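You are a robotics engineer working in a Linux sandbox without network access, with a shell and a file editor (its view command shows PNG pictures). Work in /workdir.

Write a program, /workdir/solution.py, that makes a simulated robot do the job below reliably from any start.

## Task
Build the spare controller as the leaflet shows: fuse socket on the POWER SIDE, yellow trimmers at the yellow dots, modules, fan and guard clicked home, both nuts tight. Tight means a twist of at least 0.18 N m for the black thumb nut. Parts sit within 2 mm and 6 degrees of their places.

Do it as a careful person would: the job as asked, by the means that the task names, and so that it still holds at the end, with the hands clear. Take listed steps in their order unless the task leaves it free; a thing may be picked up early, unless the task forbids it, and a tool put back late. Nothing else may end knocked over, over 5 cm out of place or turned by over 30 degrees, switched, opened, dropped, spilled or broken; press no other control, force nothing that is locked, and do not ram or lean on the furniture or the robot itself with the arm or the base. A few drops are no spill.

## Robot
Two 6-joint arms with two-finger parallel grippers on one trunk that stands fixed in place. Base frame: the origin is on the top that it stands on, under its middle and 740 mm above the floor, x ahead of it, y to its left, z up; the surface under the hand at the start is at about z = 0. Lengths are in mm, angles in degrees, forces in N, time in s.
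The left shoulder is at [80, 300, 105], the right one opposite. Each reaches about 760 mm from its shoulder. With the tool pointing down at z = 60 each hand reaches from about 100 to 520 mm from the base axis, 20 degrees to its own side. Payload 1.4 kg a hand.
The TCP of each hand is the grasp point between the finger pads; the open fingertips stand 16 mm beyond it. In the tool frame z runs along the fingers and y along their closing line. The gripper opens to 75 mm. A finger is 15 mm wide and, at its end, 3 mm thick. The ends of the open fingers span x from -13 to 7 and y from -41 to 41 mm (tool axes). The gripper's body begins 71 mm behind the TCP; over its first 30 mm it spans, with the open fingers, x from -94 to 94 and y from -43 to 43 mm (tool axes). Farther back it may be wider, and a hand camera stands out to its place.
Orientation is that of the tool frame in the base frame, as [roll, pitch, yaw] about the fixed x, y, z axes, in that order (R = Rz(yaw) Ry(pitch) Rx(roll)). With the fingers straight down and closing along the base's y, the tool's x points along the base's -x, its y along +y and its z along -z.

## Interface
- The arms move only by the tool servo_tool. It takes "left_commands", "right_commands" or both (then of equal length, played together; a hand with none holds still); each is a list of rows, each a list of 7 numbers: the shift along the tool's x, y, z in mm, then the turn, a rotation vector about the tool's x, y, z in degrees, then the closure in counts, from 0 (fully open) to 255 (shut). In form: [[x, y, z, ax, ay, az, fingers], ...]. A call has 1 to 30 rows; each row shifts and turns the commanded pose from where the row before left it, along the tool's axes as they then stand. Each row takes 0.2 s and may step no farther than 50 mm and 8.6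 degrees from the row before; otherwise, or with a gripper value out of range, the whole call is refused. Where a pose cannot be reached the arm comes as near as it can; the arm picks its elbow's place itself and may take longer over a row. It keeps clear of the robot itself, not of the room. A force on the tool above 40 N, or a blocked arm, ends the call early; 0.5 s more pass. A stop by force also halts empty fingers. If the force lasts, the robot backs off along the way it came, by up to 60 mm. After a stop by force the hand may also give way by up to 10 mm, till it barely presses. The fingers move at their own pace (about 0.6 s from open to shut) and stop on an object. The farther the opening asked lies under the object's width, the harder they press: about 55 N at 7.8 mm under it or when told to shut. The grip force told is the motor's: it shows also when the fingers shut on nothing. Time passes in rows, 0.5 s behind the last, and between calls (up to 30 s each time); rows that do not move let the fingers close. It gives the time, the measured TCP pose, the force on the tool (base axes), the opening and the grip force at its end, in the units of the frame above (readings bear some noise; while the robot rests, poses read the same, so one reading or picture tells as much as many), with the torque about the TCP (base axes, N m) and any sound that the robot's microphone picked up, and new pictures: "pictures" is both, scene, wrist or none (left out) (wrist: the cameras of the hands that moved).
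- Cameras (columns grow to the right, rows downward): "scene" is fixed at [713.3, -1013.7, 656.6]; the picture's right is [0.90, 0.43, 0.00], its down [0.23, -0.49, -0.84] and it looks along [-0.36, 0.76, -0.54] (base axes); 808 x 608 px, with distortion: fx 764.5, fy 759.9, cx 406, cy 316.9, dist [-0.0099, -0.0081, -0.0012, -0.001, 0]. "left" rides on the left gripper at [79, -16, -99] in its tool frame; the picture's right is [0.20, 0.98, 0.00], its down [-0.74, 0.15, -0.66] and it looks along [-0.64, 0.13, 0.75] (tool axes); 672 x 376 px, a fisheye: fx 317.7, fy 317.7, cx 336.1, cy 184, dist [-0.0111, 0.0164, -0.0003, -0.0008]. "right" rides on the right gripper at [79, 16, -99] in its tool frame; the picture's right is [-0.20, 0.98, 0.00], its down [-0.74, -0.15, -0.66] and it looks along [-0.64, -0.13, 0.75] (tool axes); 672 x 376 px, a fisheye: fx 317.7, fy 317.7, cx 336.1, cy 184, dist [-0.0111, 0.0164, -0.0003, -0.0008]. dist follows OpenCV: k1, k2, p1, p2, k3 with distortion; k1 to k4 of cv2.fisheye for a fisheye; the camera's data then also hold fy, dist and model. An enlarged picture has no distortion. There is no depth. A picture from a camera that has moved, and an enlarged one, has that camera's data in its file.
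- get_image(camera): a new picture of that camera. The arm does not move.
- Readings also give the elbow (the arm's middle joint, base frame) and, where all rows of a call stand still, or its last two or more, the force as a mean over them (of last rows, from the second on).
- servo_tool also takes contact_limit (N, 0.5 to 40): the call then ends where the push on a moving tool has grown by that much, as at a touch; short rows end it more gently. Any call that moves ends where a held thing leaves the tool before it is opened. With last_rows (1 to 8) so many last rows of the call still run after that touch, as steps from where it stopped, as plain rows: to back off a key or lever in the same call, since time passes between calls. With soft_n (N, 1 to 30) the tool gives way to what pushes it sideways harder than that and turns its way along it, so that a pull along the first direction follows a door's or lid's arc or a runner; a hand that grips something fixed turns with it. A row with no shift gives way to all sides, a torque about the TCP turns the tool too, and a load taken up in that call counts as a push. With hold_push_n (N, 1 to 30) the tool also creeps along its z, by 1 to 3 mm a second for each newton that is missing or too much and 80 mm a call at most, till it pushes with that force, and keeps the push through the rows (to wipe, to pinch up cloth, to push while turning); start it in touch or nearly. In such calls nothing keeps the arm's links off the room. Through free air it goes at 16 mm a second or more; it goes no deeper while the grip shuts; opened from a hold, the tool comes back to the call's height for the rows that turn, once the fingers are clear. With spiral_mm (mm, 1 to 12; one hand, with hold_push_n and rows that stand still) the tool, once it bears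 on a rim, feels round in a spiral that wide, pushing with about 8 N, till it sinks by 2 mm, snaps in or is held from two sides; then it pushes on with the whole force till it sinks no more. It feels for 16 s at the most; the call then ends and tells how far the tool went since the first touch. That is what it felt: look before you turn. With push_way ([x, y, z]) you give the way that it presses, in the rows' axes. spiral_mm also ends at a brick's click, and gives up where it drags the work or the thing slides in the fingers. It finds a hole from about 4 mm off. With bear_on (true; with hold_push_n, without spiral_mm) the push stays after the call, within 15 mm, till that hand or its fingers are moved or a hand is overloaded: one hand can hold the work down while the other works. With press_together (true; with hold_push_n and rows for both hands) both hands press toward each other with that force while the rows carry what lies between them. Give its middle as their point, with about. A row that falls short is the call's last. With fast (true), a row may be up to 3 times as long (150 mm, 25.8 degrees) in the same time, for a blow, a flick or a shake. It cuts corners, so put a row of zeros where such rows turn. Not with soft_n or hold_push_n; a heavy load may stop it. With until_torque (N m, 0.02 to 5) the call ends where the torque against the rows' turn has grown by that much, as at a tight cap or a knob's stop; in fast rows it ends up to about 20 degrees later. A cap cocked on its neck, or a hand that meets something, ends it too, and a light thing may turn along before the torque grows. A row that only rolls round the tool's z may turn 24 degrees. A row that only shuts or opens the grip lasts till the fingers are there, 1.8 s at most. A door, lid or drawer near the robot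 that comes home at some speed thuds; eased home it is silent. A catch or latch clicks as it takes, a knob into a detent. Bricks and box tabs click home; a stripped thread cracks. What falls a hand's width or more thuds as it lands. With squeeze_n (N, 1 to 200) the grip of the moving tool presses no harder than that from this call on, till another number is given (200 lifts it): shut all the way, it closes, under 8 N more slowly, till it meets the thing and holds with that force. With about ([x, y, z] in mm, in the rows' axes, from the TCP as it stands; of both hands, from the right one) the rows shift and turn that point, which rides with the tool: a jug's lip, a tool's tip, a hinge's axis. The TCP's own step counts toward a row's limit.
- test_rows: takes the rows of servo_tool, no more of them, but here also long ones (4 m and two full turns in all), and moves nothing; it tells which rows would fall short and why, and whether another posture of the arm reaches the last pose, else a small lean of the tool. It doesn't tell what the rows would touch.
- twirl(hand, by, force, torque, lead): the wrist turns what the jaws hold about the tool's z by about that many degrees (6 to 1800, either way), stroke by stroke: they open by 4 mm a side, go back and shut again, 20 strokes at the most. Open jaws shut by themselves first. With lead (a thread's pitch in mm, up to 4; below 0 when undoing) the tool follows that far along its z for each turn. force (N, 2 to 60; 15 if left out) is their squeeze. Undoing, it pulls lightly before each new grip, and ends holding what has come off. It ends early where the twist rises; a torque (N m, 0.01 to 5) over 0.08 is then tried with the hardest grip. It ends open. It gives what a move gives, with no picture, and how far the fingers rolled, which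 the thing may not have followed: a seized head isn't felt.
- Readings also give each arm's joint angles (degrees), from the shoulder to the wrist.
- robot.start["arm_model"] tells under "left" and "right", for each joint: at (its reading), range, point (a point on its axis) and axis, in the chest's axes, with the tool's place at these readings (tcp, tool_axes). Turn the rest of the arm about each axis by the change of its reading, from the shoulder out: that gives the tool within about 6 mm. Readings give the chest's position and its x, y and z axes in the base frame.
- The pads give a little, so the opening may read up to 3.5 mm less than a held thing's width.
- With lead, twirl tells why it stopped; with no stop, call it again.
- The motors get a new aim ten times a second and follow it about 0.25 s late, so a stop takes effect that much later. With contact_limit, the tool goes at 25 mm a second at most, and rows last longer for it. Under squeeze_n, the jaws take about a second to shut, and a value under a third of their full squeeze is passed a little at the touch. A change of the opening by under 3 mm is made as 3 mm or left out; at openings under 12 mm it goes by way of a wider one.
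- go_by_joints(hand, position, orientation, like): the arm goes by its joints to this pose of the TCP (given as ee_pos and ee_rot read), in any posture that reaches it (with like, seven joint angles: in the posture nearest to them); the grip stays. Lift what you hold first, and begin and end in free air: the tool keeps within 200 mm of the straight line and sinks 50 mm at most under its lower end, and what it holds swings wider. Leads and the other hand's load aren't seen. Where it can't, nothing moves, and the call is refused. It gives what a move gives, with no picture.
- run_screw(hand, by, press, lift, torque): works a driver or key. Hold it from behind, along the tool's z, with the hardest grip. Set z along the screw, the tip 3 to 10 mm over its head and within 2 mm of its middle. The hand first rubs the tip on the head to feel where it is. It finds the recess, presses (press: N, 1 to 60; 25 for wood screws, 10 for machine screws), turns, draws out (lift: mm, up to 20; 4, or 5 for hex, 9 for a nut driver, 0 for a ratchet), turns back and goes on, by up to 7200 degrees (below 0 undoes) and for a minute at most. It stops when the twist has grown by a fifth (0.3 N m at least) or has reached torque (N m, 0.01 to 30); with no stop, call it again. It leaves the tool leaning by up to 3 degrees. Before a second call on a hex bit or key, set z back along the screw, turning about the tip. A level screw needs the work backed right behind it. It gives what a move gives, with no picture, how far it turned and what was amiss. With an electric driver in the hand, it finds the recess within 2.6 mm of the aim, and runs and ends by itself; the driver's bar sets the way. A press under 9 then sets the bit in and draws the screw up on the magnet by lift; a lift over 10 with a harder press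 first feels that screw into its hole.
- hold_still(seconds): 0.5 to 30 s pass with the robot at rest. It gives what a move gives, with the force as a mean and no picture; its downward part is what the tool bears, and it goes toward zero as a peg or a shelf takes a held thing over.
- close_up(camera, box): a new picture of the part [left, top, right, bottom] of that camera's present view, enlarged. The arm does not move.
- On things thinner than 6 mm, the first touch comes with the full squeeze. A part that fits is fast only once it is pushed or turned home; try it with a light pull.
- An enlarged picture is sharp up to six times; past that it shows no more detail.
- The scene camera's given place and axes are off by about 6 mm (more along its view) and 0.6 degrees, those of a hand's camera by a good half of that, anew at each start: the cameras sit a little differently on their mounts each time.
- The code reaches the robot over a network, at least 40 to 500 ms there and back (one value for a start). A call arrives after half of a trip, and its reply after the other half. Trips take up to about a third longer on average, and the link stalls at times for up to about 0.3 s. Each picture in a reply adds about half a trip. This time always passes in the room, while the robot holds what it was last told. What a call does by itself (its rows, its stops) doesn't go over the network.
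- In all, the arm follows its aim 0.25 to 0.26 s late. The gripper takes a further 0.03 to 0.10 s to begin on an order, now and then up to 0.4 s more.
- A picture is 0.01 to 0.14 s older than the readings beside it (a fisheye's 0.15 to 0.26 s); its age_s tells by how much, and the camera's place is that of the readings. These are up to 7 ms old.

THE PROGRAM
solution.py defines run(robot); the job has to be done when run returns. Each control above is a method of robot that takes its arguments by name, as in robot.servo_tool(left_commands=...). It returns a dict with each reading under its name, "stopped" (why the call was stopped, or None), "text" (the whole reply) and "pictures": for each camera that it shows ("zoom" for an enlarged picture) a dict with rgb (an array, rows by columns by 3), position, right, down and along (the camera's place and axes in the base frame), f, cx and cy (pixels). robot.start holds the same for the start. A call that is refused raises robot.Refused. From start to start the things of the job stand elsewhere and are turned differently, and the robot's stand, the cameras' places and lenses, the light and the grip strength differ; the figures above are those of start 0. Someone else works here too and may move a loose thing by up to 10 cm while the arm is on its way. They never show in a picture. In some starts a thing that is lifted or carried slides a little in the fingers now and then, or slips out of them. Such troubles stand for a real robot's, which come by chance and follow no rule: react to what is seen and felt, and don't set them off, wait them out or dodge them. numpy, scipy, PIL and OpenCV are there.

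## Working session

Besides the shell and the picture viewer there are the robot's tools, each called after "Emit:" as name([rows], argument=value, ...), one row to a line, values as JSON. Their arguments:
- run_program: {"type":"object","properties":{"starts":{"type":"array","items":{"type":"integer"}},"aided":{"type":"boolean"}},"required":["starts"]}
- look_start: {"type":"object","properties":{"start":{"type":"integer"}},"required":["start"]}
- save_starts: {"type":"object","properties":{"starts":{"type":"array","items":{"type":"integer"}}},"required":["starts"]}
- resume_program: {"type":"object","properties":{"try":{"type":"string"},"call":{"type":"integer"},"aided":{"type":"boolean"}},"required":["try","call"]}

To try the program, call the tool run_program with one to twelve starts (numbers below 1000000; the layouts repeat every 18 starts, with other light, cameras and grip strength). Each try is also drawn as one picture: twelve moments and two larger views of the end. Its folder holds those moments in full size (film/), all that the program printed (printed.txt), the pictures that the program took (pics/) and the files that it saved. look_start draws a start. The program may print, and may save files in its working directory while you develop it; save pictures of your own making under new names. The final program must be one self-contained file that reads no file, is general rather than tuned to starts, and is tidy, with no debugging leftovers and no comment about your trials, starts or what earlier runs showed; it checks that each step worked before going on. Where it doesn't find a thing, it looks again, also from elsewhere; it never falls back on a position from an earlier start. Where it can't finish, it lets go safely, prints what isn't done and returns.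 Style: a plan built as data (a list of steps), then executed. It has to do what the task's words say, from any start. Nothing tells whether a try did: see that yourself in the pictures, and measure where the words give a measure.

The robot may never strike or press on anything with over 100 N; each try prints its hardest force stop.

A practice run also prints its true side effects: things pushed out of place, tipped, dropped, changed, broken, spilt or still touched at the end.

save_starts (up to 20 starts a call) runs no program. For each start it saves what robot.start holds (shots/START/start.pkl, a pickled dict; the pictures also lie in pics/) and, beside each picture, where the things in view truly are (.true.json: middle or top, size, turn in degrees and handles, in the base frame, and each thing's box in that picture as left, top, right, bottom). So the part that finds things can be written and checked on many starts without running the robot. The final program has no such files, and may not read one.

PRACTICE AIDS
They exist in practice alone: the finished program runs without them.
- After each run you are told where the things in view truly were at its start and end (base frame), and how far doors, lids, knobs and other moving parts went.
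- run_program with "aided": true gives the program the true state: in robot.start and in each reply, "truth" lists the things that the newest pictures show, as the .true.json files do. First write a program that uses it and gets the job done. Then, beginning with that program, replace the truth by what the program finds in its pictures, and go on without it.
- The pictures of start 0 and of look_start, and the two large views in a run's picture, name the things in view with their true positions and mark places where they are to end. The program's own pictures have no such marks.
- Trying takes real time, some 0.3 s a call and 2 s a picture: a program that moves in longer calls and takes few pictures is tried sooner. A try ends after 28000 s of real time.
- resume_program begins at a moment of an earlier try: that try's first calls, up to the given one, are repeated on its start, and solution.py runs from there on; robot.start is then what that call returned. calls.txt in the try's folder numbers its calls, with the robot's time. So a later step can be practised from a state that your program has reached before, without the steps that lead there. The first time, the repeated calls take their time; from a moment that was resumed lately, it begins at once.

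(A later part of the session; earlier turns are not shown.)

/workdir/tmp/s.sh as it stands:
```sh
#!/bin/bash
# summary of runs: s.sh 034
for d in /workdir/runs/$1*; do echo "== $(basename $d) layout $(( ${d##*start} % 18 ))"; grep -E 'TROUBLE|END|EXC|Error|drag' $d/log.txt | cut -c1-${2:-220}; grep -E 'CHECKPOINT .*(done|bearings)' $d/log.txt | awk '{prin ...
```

```bash
cd /workdir; bash tmp/s.sh 040 200
```

```text
== 040_start22 layout 4
184 TROUBLE getting bearings  the hood is nowhere to be found @ persist>get_bearings>search
324 TROUBLE getting bearings  the hood is nowhere to be found @ persist>get_bearings>search
452 TROUBLE getting bearings  the hood is nowhere to be found @ persist>get_bearings>search
572 TROUBLE getting bearings  the hood is nowhere to be found @ persist>get_bearings>search
626 TROUBLE getting bearings  the right arm was stopped: out of reach @ persist>get_bearings>search>survey>face>travel>go
747 TROUBLE getting bearings  the hood is nowhere to be found @ persist>get_bearings>search
871 TROUBLE getting bearings  the hood is nowhere to be found @ persist>get_bearings>search
877 END  maxrss 764 MB wall 1659 cpu 485

== 040_start26 layout 8
69 TROUBLE board  the base is not where it was @ persist>fit>offer>enter>look_again>sight
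85 TROUBLE board  the board is not where it was @ persist>fit>fetch>take>pick>reach_for>sight
224 TROUBLE driver 2  the fingers missed the driver @ persist>fit>fetch>take>pick
447 drag radio right  [ -28.4   17.6    0.    50.1  728.2 -394.8    8. ]
454 dragged  [-25.6  15.9 -10.   -0.3  -0.9  -0.2 -28.4  17.6   0.    2.5   0.2  -0.9]
458 drag radio right  [ -68.5   -2.     0.    49.2  731.3 -394.7    8.2]
465 dragged  [-68.7  -1.5 -14.2  -0.    0.2  -0.1 -68.5  -2.    0.    4.   -0.9  -0.2]
579 TROUBLE terminal block  the fingers missed the terminal block @ persist>fit>fetch>take>pick
662 TROUBLE fuse  the fuse is not where it was @ persist>fit>fetch>take>pick>reach_for>sight
678 TROUBLE fuse  the fuse is not where it was @ persist>fit>fetch>take>pick>reach_for>sight
694 TROUBLE fuse  the fuse is not where it was @ persist>fit>fetch>take>pick>reach_for>sight
704 TROUBLE fuse  the fuse is not where it was @ persist>fit>fetch>take>pick>reach_for>sight
742 TROUBLE fuse  the fuse is not where it was @ persist>fit>fetch>take>pick>reach_for>sight
880 drag guard right  [ -87.2  -44.8    0.    41.1  726.2 -190.7    4.8]
887 dragged  [-83.5 -42.7  -9.3   0.4  -1.2   0.1 -87.2 -44.8   0.    2.7   0.8   0.9]
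897 drag guard right  [ -46.5  -26.5    0.    35.8  686.4 -210.5    4.8]
904 dragged  [-37.1 -22.4   0.4   0.9  -2.7   0.4 -46.5 -26.5   0.    1.8  -0.8   2.6]
917 TROUBLE guard  EXC Traceback (most recent call last):
ValueError: cannot convert float NaN to integer
920 TROUBLE guard  EXC Traceback (most recent call last):
ValueError: cannot convert float NaN to integer
923 TROUBLE guard  EXC Traceback (most recent call last):
ValueError: cannot convert float NaN to integer
926 TROUBLE guard  EXC Traceback (most recent call last):
ValueError: cannot convert float NaN to integer
929 TROUBLE guard  EXC Traceback (most recent call last):
ValueError: cannot convert float NaN to integer
932 TROUBLE guard  EXC Traceback (most recent call last):
ValueError: cannot convert float NaN to integer
935 TROUBLE guard  EXC Traceback (most recent call last):
ValueError: cannot convert float NaN to integer
944 END  maxrss 659 MB wall 1639 cpu 374
31:bearings 136:board 211:driver1 296:driver2 344:driver3 394:driver4 444:driver5 563:radio 656:terminalblock 798:fuse 836:hood 877:fan 
== 040_start30 layout 12
233 TROUBLE driver 3  the left arm was stopped: stopped in row 19 (left hand): the held thing left the tool; the commanded pose is now the measured one @ persist>fit>offer>enter>travel>go
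624 TROUBLE fuse  the board is not where it was @ persist>fit>offer>enter>look_again>sight
660 TROUBLE fuse  the board is not where it was @ persist>fit>offer>enter>look_again>sight
1072 END  maxrss 500 MB wall 1900 cpu 322
32:bearings 94:board 159:driver1 184:driver2 293:driver3 363:driver4 429:driver5 504:radio 554:terminalblock 707:fuse 769:hood 797:fan 825:guard 944:nut1 1067:nut2 
== 040_start36 layout 0
64 TROUBLE board  the fingers missed the driver @ persist>fit>clear_way>take>pick
71 drag driver right  [   3.6   76.     0.     0.2  368.2 -229.7   11. ]
78 dragged  [ 4.7 58.8 -0.  -4.  -0.8  0.1  3.6 76.   0.  -2.3 -3.3  5.5]
135 TROUBLE board  the base is not where it was @ persist>fit>offer>enter>look_again>sight
160 TROUBLE board  the base is not where it was @ persist>fit>offer>enter>look_again>sight
439 drag driver right  [ -77.5  -82.4    0.    49.8  749.3 -359.5    8. ]
446 dragged  [-74.7 -80.8 -10.1  -0.1  -0.7   0.3 -77.5 -82.4   0.    4.8   0.5  -1. ]
689 TROUBLE fuse  the right arm was stopped: stopped in row 9 (right hand): the held thing left the tool; the commanded pose is now the measured one @ persist>fit>fetch>put_aside>set_down>travel>go
1143 TROUBLE nut 2  the nut does not go in @ persist>fit>offer>enter
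1211 TROUBLE nut 2  the nut does not go in @ persist>fit>offer>enter
1370 END  maxrss 498 MB wall 2399 cpu 385
31:bearings 202:board 249:driver1 317:driver2 365:driver3 436:driver4 524:driver5 584:radio 651:terminalblock 749:fuse 795:hood 849:fan 922:guard 1081:nut1 1364:nut2 
```

```bash
cd /workdir; wc -l src/*.py; cat dev/lib.py
```

```text
    85 src/a_head.py
   147 src/b_shape.py
   144 src/c_parts.py
   360 src/d_view.py
   279 src/e_arm.py
   180 src/f_bench.py
    32 src/g_calibration.py
   251 src/h_plan.py
    80 src/i_move.py
   200 src/j_look.py
   120 src/k_handle.py
   217 src/l_fit.py
   141 src/m_job.py
  2236 total
"""loads the source pieces into one namespace"""
import glob,os,re,time
T0=time.time()
def source(upto='z'):
    return ''.join(open(f).read() for f in sorted(glob.glob('/workdir/src/*.py')) if os.path.basename(f)[0]<=upto)
COUNT=[0]; LAST=[0]; LOG=[]
def DEV(tag,view=None,fits=(),data=None,quiet=False):
    if quiet is None: LAST[0]=data; return
    if tag=='set down': data=np.r_[data,LAST[0]]
    txt=tag+' '+' '.join(f'{f.edges:.2f}x{f.paints:.2f}/{f.shown:.2f}' for s,f in fits if f.spread is not None or len(fits)==1)
    n=COUNT[0]
    if view is not None and not quiet and os.path.basename(os.getcwd())!='workdir':
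        os.makedirs('v',exist_ok=True)
        cv2.imwrite(f'v/{n:04d}_{tag.replace(" ","_")}.jpg',draw(view,[(s,f.pose,c) for (s,f),c in zip(fits,[(0,255,255),(0,0,255)]+[(0,255,255)]*20)],1,f'{n} '+txt),[1,88])
        pickle.dump(dict(n=n,tag=tag,lens=view.lens,camera=view.camera,grey=view.grey,fits=[(NAMEOF.get(id(s)),f.pose) for s,f in fits],blockers=[(NAMEOF.get(id(s),s.solids),p) for s,p in view.blockers if s is not BACKDROP and s is not STAND and s not in ARM_LINKS],jpg=cv2.imencode('.jpg',np.uint8(view.rgb.clip(0,255)),[1,96])[1]),open(f'v/{n:04d}.pkl','wb'))
    line=f'{n} {txt} '+(f'[wall {time.time()-T0:.0f} cpu {time.process_time():.0f}] ' if tag.startswith('CHECKP') else '')+('' if data is None else data if isinstance(data,str) else np.array2string(np.asarray(data,float),precision=1 if np.abs(data).max()>20 else 2,separator=' '))
    if os.path.basename(os.getcwd())!='workdir': open('log.txt','a').write(line+'\n')
    elif not quiet: print(line)
exec(compile(source(os.environ.get('UPTO','z')),'solution_src','exec'))
import pickle,sys,time,json
np.set_printoptions(precision=2,suppress=True,linewidth=200)
def draw(v,items,sc=1.0,txt=''):
    im=cv2.resize(np.uint8(v.rgb[...,::-1].clip(0,255)),None,fx=sc,fy=sc,interpolation=cv2.INTER_AREA if sc<1 else cv2.INTER_CUBIC)
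    for shape,T,col in items:
        e,s,a,p,_=v.outline(shape,T,2500)
        if len(e)==0: continue
        px=(v.project(carry(T,shape.edge_points(e,s,carry(inv(T),v.eye))))+.5)*sc-.5
        for u,w in np.round(px).astype(int):
            if 0<=w<im.shape[0] and 0<=u<im.shape[1]: im[w,u]=col
    for k,t in enumerate(txt.split('\n')): cv2.putText(im,t,(3,13+14*k),0,.45,(255,255,255),1)
    return im
def mont(ims, cols, out='/workdir/tmp/a.png'):
    h=max(i.shape[0] for i in ims); w=max(i.shape[1] for i in ims)
    M=np.zeros(((len(ims)+cols-1)//cols*h,cols*w,3),np.uint8)
    for k,i in enumerate(ims):
        r,c=divmod(k,cols); M[r*h:r*h+i.shape[0],c*w:c*w+i.shape[1]]=i
    cv2.imwrite(out,M)
def readT(r,h):
    T=pose(r[h+'_ee_pos']); T[:3,:3]=Rotation.from_euler('xyz',r[h+'_ee_rot'],degrees=True).as_matrix(); return T
def whites(start):
    d=pickle.load(open(f'/workdir/shots/{start}/start.pkl','rb'))
    return {c:grey_tone(p['rgb']) for c,p in d['pictures'].items()}
def truth(start):
    seen={}
    for c in ['scene','left','right']:
        for t in json.load(open(f'/workdir/shots/{start%18}/pics/000_{c}.true.json'))['things']: seen[(t['name'],tuple(t['centre']))]=t
    return list(seen.values())

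NAMEOF={id(k.shape):n for n,k in KINDS.items()}
def load_view(run,n):
    d=pickle.load(open(f'{run}/v/{n:04d}.pkl','rb')); K=d['lens']
    v=View(dict(rgb=cv2.imdecode(d['jpg'],1),f=K[0,0],cx=K[0,2]+.5,cy=K[1,2]+.5),d['camera'],d['grey'])
    v.blockers=[(KINDS[s].shape if isinstance(s,str) else Shape(s),p) for s,p in d['blockers']]
    return v,d['fits']
class Counted:
    """counts the calls, and logs what was heard"""
    def __init__(s,robot): s.robot=robot; s.start=robot.start; s.Refused=robot.Refused
    def __getattr__(s,name):
        f=getattr(s.robot,name)
        def call(**k):
            r=f(**k); COUNT[0]+=1
            open('replies.txt','a').write(f'--- {COUNT[0]} {name} { {a:(b if not a.endswith("commands") else len(b)) for a,b in k.items()} }\n{r["text"]}\n')
            if name not in('close_up','get_image'):
                x=[l for l in r['text'].split('\n') if not re.match(r'(time_s|(left|right)_[a-z_ ]+:|chest|(left|right) joints allow)',l) and l.strip()]
                if x or r['stopped']: DEV('   >',data=name+' '+' | '.join(x)[:330]+(f" STOPPED {r['stopped']}"[:150] if r['stopped'] else ''))
            return r
        return call
def trouble_text(e):
    import traceback
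    if isinstance(e,Trouble): return str(e)[:200]+' @ '+'>'.join(f.name for f in traceback.extract_tb(e.__traceback__))
    return 'EXC '+''.join(traceback.format_exception(e))[-1500:]
def checkpoint(job,tag):
    for a in job.arms: a.reply={k:v for k,v in a.reply.items() if k!='pictures'}
    b=job.bench; seen,bare=b.seen,b.bare; b.seen,b.bare=np.packbits(seen),np.packbits(bare)
    j=job.journey
    if not any(a.held for a in job.arms): job.journey=None
    job.was_clicked=job.robot.clicked
    class P(pickle.Pickler):
        def persistent_id(s,o): return o.name if isinstance(o,Kind) else 'LINK' if isinstance(o,Link) else None
    import gzip
    os.makedirs('c',exist_ok=True)
    with gzip.open(f'c/{COUNT[0]}.pkl','wb',1) as f: P(f).dump(job)
    b.seen,b.bare=seen,bare; job.journey=j
    DEV('CHECKPOINT '+tag,data=f"t={max(a.reply['time_s'] for a in job.arms):.0f}")
def restore(run,n,robot=None):
    import gzip
    link=Link(Counted(robot)) if robot else None
    class U(pickle.Unpickler):
        def persistent_load(s,p): return link if p=='LINK' else KINDS[p]
    f=f'/workdir/runs/{run}/c/{n}.pkl'
    job=U(gzip.open(f,'rb') if open(f,'rb').read(2)==b'\x1f\x8b' else open(f,'rb')).load(); b=job.bench; COUNT[0]=n
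    b.seen,b.bare=[np.unpackbits(x).reshape(MAP_SIZE[::-1])>0 for x in(b.seen,b.bare)]; job.robot=link
    for a in job.arms: a.robot=link
    if link: link.clicked=getattr(job,'was_clicked',False)
    for k,v in dict(troubles=0,journey=None,offered=None).items():
        if not hasattr(job,k): setattr(job,k,v)
    if not hasattr(job,'scene'): job.scene=pickle.load(open('/workdir/shots/11/start.pkl','rb'))['pictures']['scene']
    return job
def steps_left(job):
    done={n:sum(t.seated for t in job.bench.all(n)) for n in KINDS}; out=[]
    for st in PLAN:
        if done[st.part]: done[st.part]-=1
        else: out.append(st)
    return out
def go_on(job,upto=None):
    for st in steps_left(job)[:upto]:
        if not job.persist(st.title,job.fit,st): print('FAILED',st.title); return False
    return True
```

```bash
cd /workdir; cat src/a_head.py src/b_shape.py src/c_parts.py
```

```text
"""Builds the spare controller as its leaflet shows.

Every part is found by fitting a model of it to the pictures. A planner chains grasps and
stopovers until a part can be set on its seat from above. Lengths are in mm, angles in degrees.
"""
import itertools
import re
from contextlib import suppress
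from dataclasses import dataclass
from functools import cache, cached_property

import cv2
import numpy as np
from scipy.optimize import least_squares
from scipy.spatial.transform import Rotation

# ---------------------------------------------------------------- poses

UP = np.array([0.0, 0.0, 1.0])
inv = np.linalg.inv
norm = np.linalg.norm


def pose(shift=(0, 0, 0), turn=(0, 0, 0)):
    """A 4 x 4 pose from a shift and a rotation vector."""
    matrix = np.eye(4)
    matrix[:3, :3] = cv2.Rodrigues(np.radians(np.asarray(turn, float)))[0]
    matrix[:3, 3] = shift
    return matrix


def spin(x=0, y=0, z=0):
    return pose(turn=(x, y, z))


def moved(frame, shift):
    """The same pose, shifted along the outer axes."""
    return pose(shift) @ frame


def placed(frame, point):
    """The same attitude at another point."""
    return moved(frame, np.asarray(point) - frame[:3, 3])


def turn_of(frame):
    return np.degrees(Rotation.from_matrix(frame[:3, :3]).as_rotvec())


def heading(vector):
    return np.degrees(np.arctan2(vector[1], vector[0]))


def upright(frame):
    """The level pose with the same place and heading."""
    return pose(frame[:3, 3], (0, 0, heading(frame[:3, 0])))


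def angle_between(a, b):
    return np.degrees(np.arctan2(norm(np.cross(a, b)), np.dot(a, b)))


def carry(frame, points):
    """Points, given in a frame or a stack of frames, in the outer axes."""
    points = np.asarray(points, float)
    if frame.ndim == 2:
        return points @ frame[:3, :3].T + frame[:3, 3]
    return points @ frame[:, :3, :3].transpose(0, 2, 1) + frame[:, None, :3, 3]


def offset(frame, target):
    """Shift and turn, in the outer axes, that take a frame to a target."""
    return np.r_[target[:3, 3] - frame[:3, 3], turn_of(target @ inv(frame))]


def nudged(frame, step):
    """The inverse of offset."""
    return placed(spin(*step[3:]) @ frame, frame[:3, 3] + step[:3])


def aligning(a, b):
    """The least turn that lays direction a along direction b."""
    axis = np.cross(a, b)
    return spin(*axis / (norm(axis) + 1e-12) * angle_between(a, b))


# ---------------------------------------------------------------- shapes

# Each paint's hue and its spread, and the ranges of its saturation and of its brightness over the bench's.
PAINTS = {
    "bench": (-50, 2, 0.22, 0.42, -0.8, 0.1),
    "wood": (-68, 2, 0.22, 0.5, 0.33, 1.2),
    "paper": (-60, 10, 0.03, 0.17, -0.1, 1.5),
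    "black": (-40, 15, -0.12, 0.14, -3.0, -0.3),
    "metal": (-40, 10, -0.1, 0.12, -0.6, 1.5),
    "white": (-40, 10, -0.05, 0.08, 0.0, 1.5),
    "blue": (154, 4, 0.3, 0.7, -0.7, 0.7),
    "board": (212, 3, 0.25, 1.2, -1.2, 0.4),
    "green": (226, 9, 0.45, 1.4, -1.2, 0.5),
    "red": (-8, 4, 0.55, 1.6, -1.2, 0.5),
    "purple": (53, 7, 0.28, 1.1, -1.4, 0.6),
    "navy": (123, 6, 0.3, 1.1, -1.2, 0.6),
    "yellow": (-79, 3, 0.55, 1.5, -0.8, 0.7),
    "any": (0, 1e3, -9, 9, -9, 9),
    "other": (0, 1e3, -9, 9, -9, 9),
}
PAINT = {name: number for number, name in enumerate(PAINTS)}
ANY = PAINT["any"]


@dataclass
class Solid:
    """A convex body between two outlines, each counter-clockwise as seen from the top."""
    foot: np.ndarray
    top: np.ndarray
    paint: str
    rounding: float = 0.0


def prism(outline, z, paint, rounding=0.0):
    foot, top = (np.c_[outline, np.full(len(outline), height)] for height in z)
    return Solid(foot, top, paint, rounding)


def span(half, middle=0.0):
    return middle - half, middle + half


def box(x, y, z, paint, rounding=0.0):
    return prism([(x[0], y[0]), (x[1], y[0]), (x[1], y[1]), (x[0], y[1])], z, paint, rounding)


def rod(x, y, radius, z, paint, sides=12, start=0.0):
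    angles = np.radians(start + np.arange(sides) * 360 / sides)
    return prism(np.c_[x + radius * np.cos(angles), y + radius * np.sin(angles)], z, paint)


def dot(x, y, radius, z, paint, sides=12):
    """A round mark or hole in a face at height z."""
    return rod(x, y, radius, (z - 0.05, z + 0.02), paint, sides)


def walls(x, y, thick, z, paint):
    return [box(x, (y[0], y[0] + thick), z, paint), box(x, (y[1] - thick, y[1]), z, paint),
            box((x[0], x[0] + thick), y, z, paint), box((x[1] - thick, x[1]), y, z, paint)]


def shifted(frame, solid):
    return Solid(carry(frame, solid.foot), carry(frame, solid.top), solid.paint)


class Shape:
    """Painted convex solids, with their faces as planes and their edges as segments."""

    def __init__(self, solids):
        self.solids = solids
        normals, points, paints, first, edges, sides, rounding = [], [], [], [], [], [], []
        for solid in solids:
            count, start = len(solid.foot), len(normals)
            first.append(start)
            for i in range(count):
                j = (i + 1) % count
                normals.append(np.cross(solid.top[j] - solid.foot[i], solid.top[i] - solid.foot[j]))
                points.append((solid.top[i] + solid.top[j] + solid.foot[i] + solid.foot[j]) / 4)
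                edges += [(solid.foot[i], solid.foot[j]), (solid.top[i], solid.top[j]),
                          (solid.foot[j], solid.top[j])]
                sides += [(start + i, start + count), (start + i, start + count + 1),
                          (start + i, start + j)]
            for ring, sign in ((solid.foot, -1), (solid.top, 1)):
                normals.append(sign * np.cross(ring, np.roll(ring, -1, 0)).sum(0))
                points.append(ring.mean(0))
            paints += [PAINT[solid.paint]] * (count + 2)
            rounding += [solid.rounding] * 3 * count
        self.normals = np.array(normals) / norm(normals, axis=1)[:, None]
        self.levels = (self.normals * points).sum(1)
        self.paints, self.first = np.array(paints), np.array(first + [len(normals)])
        self.edges, self.sides, self.rounding = np.array(edges), np.array(sides), np.array(rounding)
        corners = [np.r_[solid.foot, solid.top] for solid in solids]
        self.bounds = np.array([(points.min(0), points.max(0)) for points in corners])
        self.corners = np.concatenate(corners)
        self.middle = (self.corners.min(0) + self.corners.max(0)) / 2
        self.radius = norm(self.corners - self.middle, axis=1).max()

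    def cast(self, eye, rays):
        """For unit rays from the eye: how far each goes, and the face that it meets (or -1)."""
        depth, face = np.full(len(rays), np.inf), np.full(len(rays), -1)
        middles = self.bounds.mean(1) - eye
        reach = (middles ** 2).sum(1) - (np.ptp(self.bounds, axis=1) ** 2).sum(1) / 4
        near = (middles @ rays.T) ** 2 >= reach[:, None]
        gaps = self.levels - self.normals @ eye
        for start, end, aimed in zip(self.first, self.first[1:], near):
            aimed = np.flatnonzero(aimed)
            slope = rays[aimed] @ self.normals[start:end].T + 1e-12
            cut = gaps[start:end] / slope
            entries = np.where(slope < 0, cut, -np.inf)
            entry = entries.max(1)
            hit = (entry < np.where(slope > 0, cut, np.inf).min(1)) & (entry > 0)
            hit &= entry < depth[aimed]
            depth[aimed[hit]], face[aimed[hit]] = entry[hit], start + entries[hit].argmax(1)
        return depth, face

    def skin(self, pitch):
        """Points no farther apart than the pitch all over the faces, and the normal at each."""
        points, faces = [], []
        for solid, first in zip(self.solids, self.first):
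            count = len(solid.foot)
            for i in range(count):
                j = (i + 1) % count
                patches = [(i, solid.foot[i], solid.foot[j], solid.top[i], solid.top[j])]
                if i < count // 2 - 1:
                    patches += [(count + k, ring[i], ring[j], ring[-1 - i], ring[-1 - j])
                                for k, ring in enumerate((solid.foot, solid.top))]
                for face, a, b, c, d in patches:
                    u, v = (np.linspace(0, 1, int(np.ceil(norm(sides, axis=1).max() / pitch)) + 1)[:, None]
                            for sides in ([b - a, d - c], [c - a, d - b]))
                    near, far = a + u * (b - a), c + u * (d - c)
                    points += list((near + v[:, None] * (far - near)).reshape(-1, 3))
                    faces += [first + face] * len(u) * len(v)
        return np.array(points), self.normals[faces]

    def edge_points(self, edge, share, eye):
        """Points along edges, where their rounding shows them to the eye."""
        start, end = self.edges[edge, 0], self.edges[edge, 1]
        points = start + (end - start) * share[:, None]
        normals = self.normals[self.sides[edge]]
        outward = normals.sum(1)
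        across = np.cross(end - start, points - eye)
        across *= np.sign((across * outward).sum(1))[:, None]
        facing = (normals * (eye - points)[:, None]).sum(2) > 0
        shown = np.where(facing.all(1)[:, None], outward, across)
        shown /= norm(shown, axis=1)[:, None] + 1e-9
        return points + self.rounding[edge, None] * (shown - outward)


# ---------------------------------------------------------------- the kit

STUD_X, STUD_TOP, RIM, POST_TOP, BOARD_TOP, SOCKET_TOP, HOOD_TOP = 68, 66, 15.5, 9.6, 1.6, 8.2, 34.7
DRIVER_SOCKETS = [(26 * column, 27) for column in range(-2, 3)]
RADIO_SOCKET, TERMINAL_SOCKET, FUSE_SOCKET = (46, -32), (0, -35), (-46, -33)


def socket(middle, half_x, half_y, paint="black"):
    return walls(span(half_x + 2.64, middle[0]), span(half_y + 2.62, middle[1]), 2.23,
                 (BOARD_TOP, SOCKET_TOP), paint)


def both(x):
    return -x, x


BASE = Shape([
    box(span(83), span(53), (0, 3), "blue"), *walls(span(83), span(53), 3, (0, RIM), "blue"),
    box(span(105), span(12), (0, 3.2), "blue"),
    *[rod(x, y, 5, (3, POST_TOP), "blue") for x in (-70, 0, 70) for y in both(40)],
    *[rod(x, 0, 4.6, (3, 6.2), "metal") for x in both(95)],
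    *[rod(x, 0, 2.45, z, paint, 8) for x in both(STUD_X)
      for z, paint in (((3, 55), "any"), ((55, STUD_TOP), "metal"))]])
BOARD = Shape([
    box(span(78), span(48), (0, BOARD_TOP), "board"),
    *[wall for middle in DRIVER_SOCKETS for wall in socket(middle, 6, 8.5)],
    *socket(RADIO_SOCKET, 9, 6), *socket(TERMINAL_SOCKET, 10, 4, "green"), *socket(FUSE_SOCKET, 8, 2),
    *[dot(x, 10.9, 2.7, BOARD_TOP, "yellow", 8) for x, _ in DRIVER_SOCKETS],
    *[dot(x, 0, 3.2, BOARD_TOP, "any") for x in both(STUD_X)],
    box(span(7, 38), span(7, -7), (BOARD_TOP, 2.8), "black"),
    *[rod(x, -8, 3.5, z, paint) for x in (-34, -46)
      for z, paint in (((BOARD_TOP, 9.4), "black"), ((9.4, 9.6), "metal"))],
    box(span(15), span(6.9, -8), (BOARD_TOP, 3.6), "metal"),
    *[box(span(0.78, x), span(6.9, -8), (BOARD_TOP, 19.4), "metal") for x in np.linspace(-14.25, 14.25, 7)]])
DRIVER = Shape([
    box(span(6.1), span(8.5), (0, 9), "black", 0.6), box(span(8.1), span(11.05), (9, 11), "purple", 0.2),
    box(span(6.95), span(7.08, 3), (11, 14), "metal"),
    *[box(span(0.75, x), span(7.08, 3), (11, 24.1), "metal") for x in np.linspace(-6.2, 6.2, 5)],
    box(span(3.55), span(2.6, -8), (11, 14.9), "yellow", 0.5)])
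RADIO = Shape([
    box(span(9), span(6), (0, 9), "black", 1.0), box(span(12.5), span(8), (9, 11.1), "navy", 0.3),
    box(span(9), span(6.2), (11.1, 20.1), "metal", 0.8)])
TERMINAL = Shape([
    box(span(10), span(4), (0, 7.7), "green", 1.0), box(span(11), span(6.5), (7.7, 21.7), "green", 1.0),
    *[rod(x, 0, 1.75, (21.7, 22.2), "any", 8) for x in (-7.5, -2.5, 2.5, 7.5)]])
FUSE = Shape([box(span(8), span(2.05), (0, 7.7), "red", 0.7), box(span(9.5), span(3.5), (7.7, 20.7), "red", 0.7)])
HOOD = Shape([
    box(span(83), span(53), (0, HOOD_TOP), "blue"), *walls(span(28.3), span(28.3), 2.9, (HOOD_TOP, 44.4), "blue"),
    dot(0, 0, 22, HOOD_TOP, "black", 24), *[dot(x, 0, 3.3, HOOD_TOP, "any") for x in both(STUD_X)]])
FAN = Shape([
    prism([(-22, -25), (22, -25), (25, -22), (25, 22), (22, 25), (-22, 25), (-25, 22), (-25, -22)],
          (0, 19.2), "black"), dot(0, 0, 9.2, 19.2, "white", 16)])
GUARD = Shape([
    box(span(28), span(28), (0, 9.5), "white"),
    *[box(span(4.37, 11.22 * x), span(4.37, 11.22 * y), (9.45, 9.52), "any")
      for x, y in itertools.product((-1.5, -0.5, 0.5, 1.5), repeat=2)]])
LOBE = np.array([(10.82, -4.48), (13.2, -1), (13.2, 1), (10.82, 4.48)])
NUT = Shape([
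    *[shifted(spin(z=turn), prism(np.r_[LOBE, -LOBE], (3.9, 14.8), "black")) for turn in np.arange(22.5, 180, 45)],
    rod(0, 0, 6, (0, 3.9), "any", 8), dot(0, 0, 4.3, 14.8, "metal"), dot(0, 0, 2.8, 14.83, "any")])
TRAY, RAIL = (Shape([box(span(x), span(y), (0, 11.9), "any"), box(span(x), span(y), (11.9, 12), "wood")])
              for x, y in ((95, 55), (45, 6)))
LEAFLET = Shape([shifted(spin(x=63), box(span(210), (0, 297), (-2, 0), "paper"))])
# The room that the leaflet's stand and the wall behind it take up.
BACKDROP = Shape([box(span(210), (10 * step, 195), (0, 20 * step + 15), "other") for step in range(14)]
                 + [box(span(3000), (200, 600), (0, 1000), "other")])


@dataclass
class Pinch:
    """Where the fingers may close on a part: their axis, and the box that the fingertips keep to."""
    axis: int
    x: tuple
    y: tuple
    z: tuple


@dataclass(eq=False)
class Kind:
    """A kind of part. Its frame stands at the middle of its underside, as it is when fitted."""
    name: str
    shape: Shape
    key: str                # the paint by which it is spotted
    symmetry: int = 1       # how often it looks the same in a full turn
    count: int = 1
    pinches: tuple = ()
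    lying: tuple = ()       # how else than upright it may be laid down
    fallen: tuple = ()      # how else it may come to rest
    lean: float = 0.0       # how far from upright it may be let go, and still stand
    floor: float = None     # the height at which other things may lie in it or on it

    @property
    def rests(self):
        return [np.eye(4), *self.lying]

    @property
    def turns(self):
        return [spin(z=360 * step / self.symmetry) for step in range(self.symmetry)]

    def resting(self, attitude, point, level=0.0):
        """Its pose in this attitude, with its middle over a point and its foot on a level."""
        frame = placed(attitude, (0, 0, 0))
        middle, corners = carry(frame, self.shape.middle), carry(frame, self.shape.corners)
        return moved(frame, (*(point[:2] - middle[:2]), level - corners[:, 2].min()))

    def attitudes(self, step):
        """Every way in which it may rest, turned in such steps."""
        return [spin(z=yaw) @ rest for number, rest in enumerate([*self.rests, *self.fallen])
                for yaw in np.arange(0, 360 / (1 if number else self.symmetry), step)]

    def apart(self, a, b):
        """The angle between two of its poses, as far as they can be told apart."""
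        return min(norm(turn_of(inv(a) @ b @ turn)) for turn in self.turns)


ON_FLANK, ON_END_OR_HEAD = (spin(x=90),), (spin(y=90), spin(x=180))
KINDS = {kind.name: kind for kind in [
    Kind("base", BASE, "blue", 2, floor=3),
    Kind("leaflet", LEAFLET, "paper"),
    Kind("tray", TRAY, "wood", 2, floor=8),
    Kind("rail", RAIL, "wood", 2, count=2),
    Kind("board", BOARD, "board", floor=BOARD_TOP, pinches=(
        Pinch(0, span(15), span(6, -8), (4.5, 19)), Pinch(1, span(6), span(6.9, -8), (4.5, 19)))),
    Kind("driver", DRIVER, "purple", count=5, lying=(spin(y=94), spin(y=-94)),
         fallen=(spin(x=94), spin(x=-94), spin(x=180)), lean=10, pinches=(
        Pinch(0, span(7), span(5.5, 3), (13, 24)), Pinch(1, span(4.5), span(7.1, 3), (16.5, 27)),
        Pinch(1, span(5), span(11), (4, 16)), Pinch(2, span(4.5), span(5.5, 3), (0, 24.1)))),
    Kind("radio", RADIO, "navy", 2, lying=ON_FLANK, fallen=ON_END_OR_HEAD, lean=8, pinches=(
        Pinch(0, span(9), span(4.5), (12.8, 23)), Pinch(1, span(5.5), span(6.2), (12.8, 22)),
        Pinch(0, span(12.5), span(5), (4, 16)), Pinch(2, span(5.5), span(4.5), (0, 20.1)))),
    Kind("terminal block", TERMINAL, "green", 2, lying=ON_FLANK, fallen=ON_END_OR_HEAD, lean=6, pinches=(
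        Pinch(0, span(11), span(4), (11, 20)), Pinch(1, span(5.5), span(6.5), (10.5, 20)),
        Pinch(2, span(5.5), span(4), (0, 22)))),
    Kind("fuse", FUSE, "red", 2, lying=ON_FLANK, fallen=ON_END_OR_HEAD, lean=6, pinches=(
        Pinch(0, span(9.5), span(2.3), (10.5, 19)), Pinch(1, span(5.5), span(3.5), (10, 19)),
        Pinch(2, span(5.5), span(2.3), (0, 20.7)))),
    Kind("hood", HOOD, "blue", 2, floor=HOOD_TOP, pinches=(
        Pinch(0, span(28.3), span(9), (36.5, 44)), Pinch(1, span(9), span(28.3), (36.5, 44)))),
    Kind("fan", FAN, "black", 4, pinches=(Pinch(0, span(25), span(9), (11.5, 19)),)),
    Kind("guard", GUARD, "white", 4, pinches=(Pinch(0, span(28), span(9), (2, 9.5)),)),
    Kind("nut", NUT, "black", 8, count=2, pinches=(Pinch(0, span(12.4), span(6), (4, 14)),)),
]}
```

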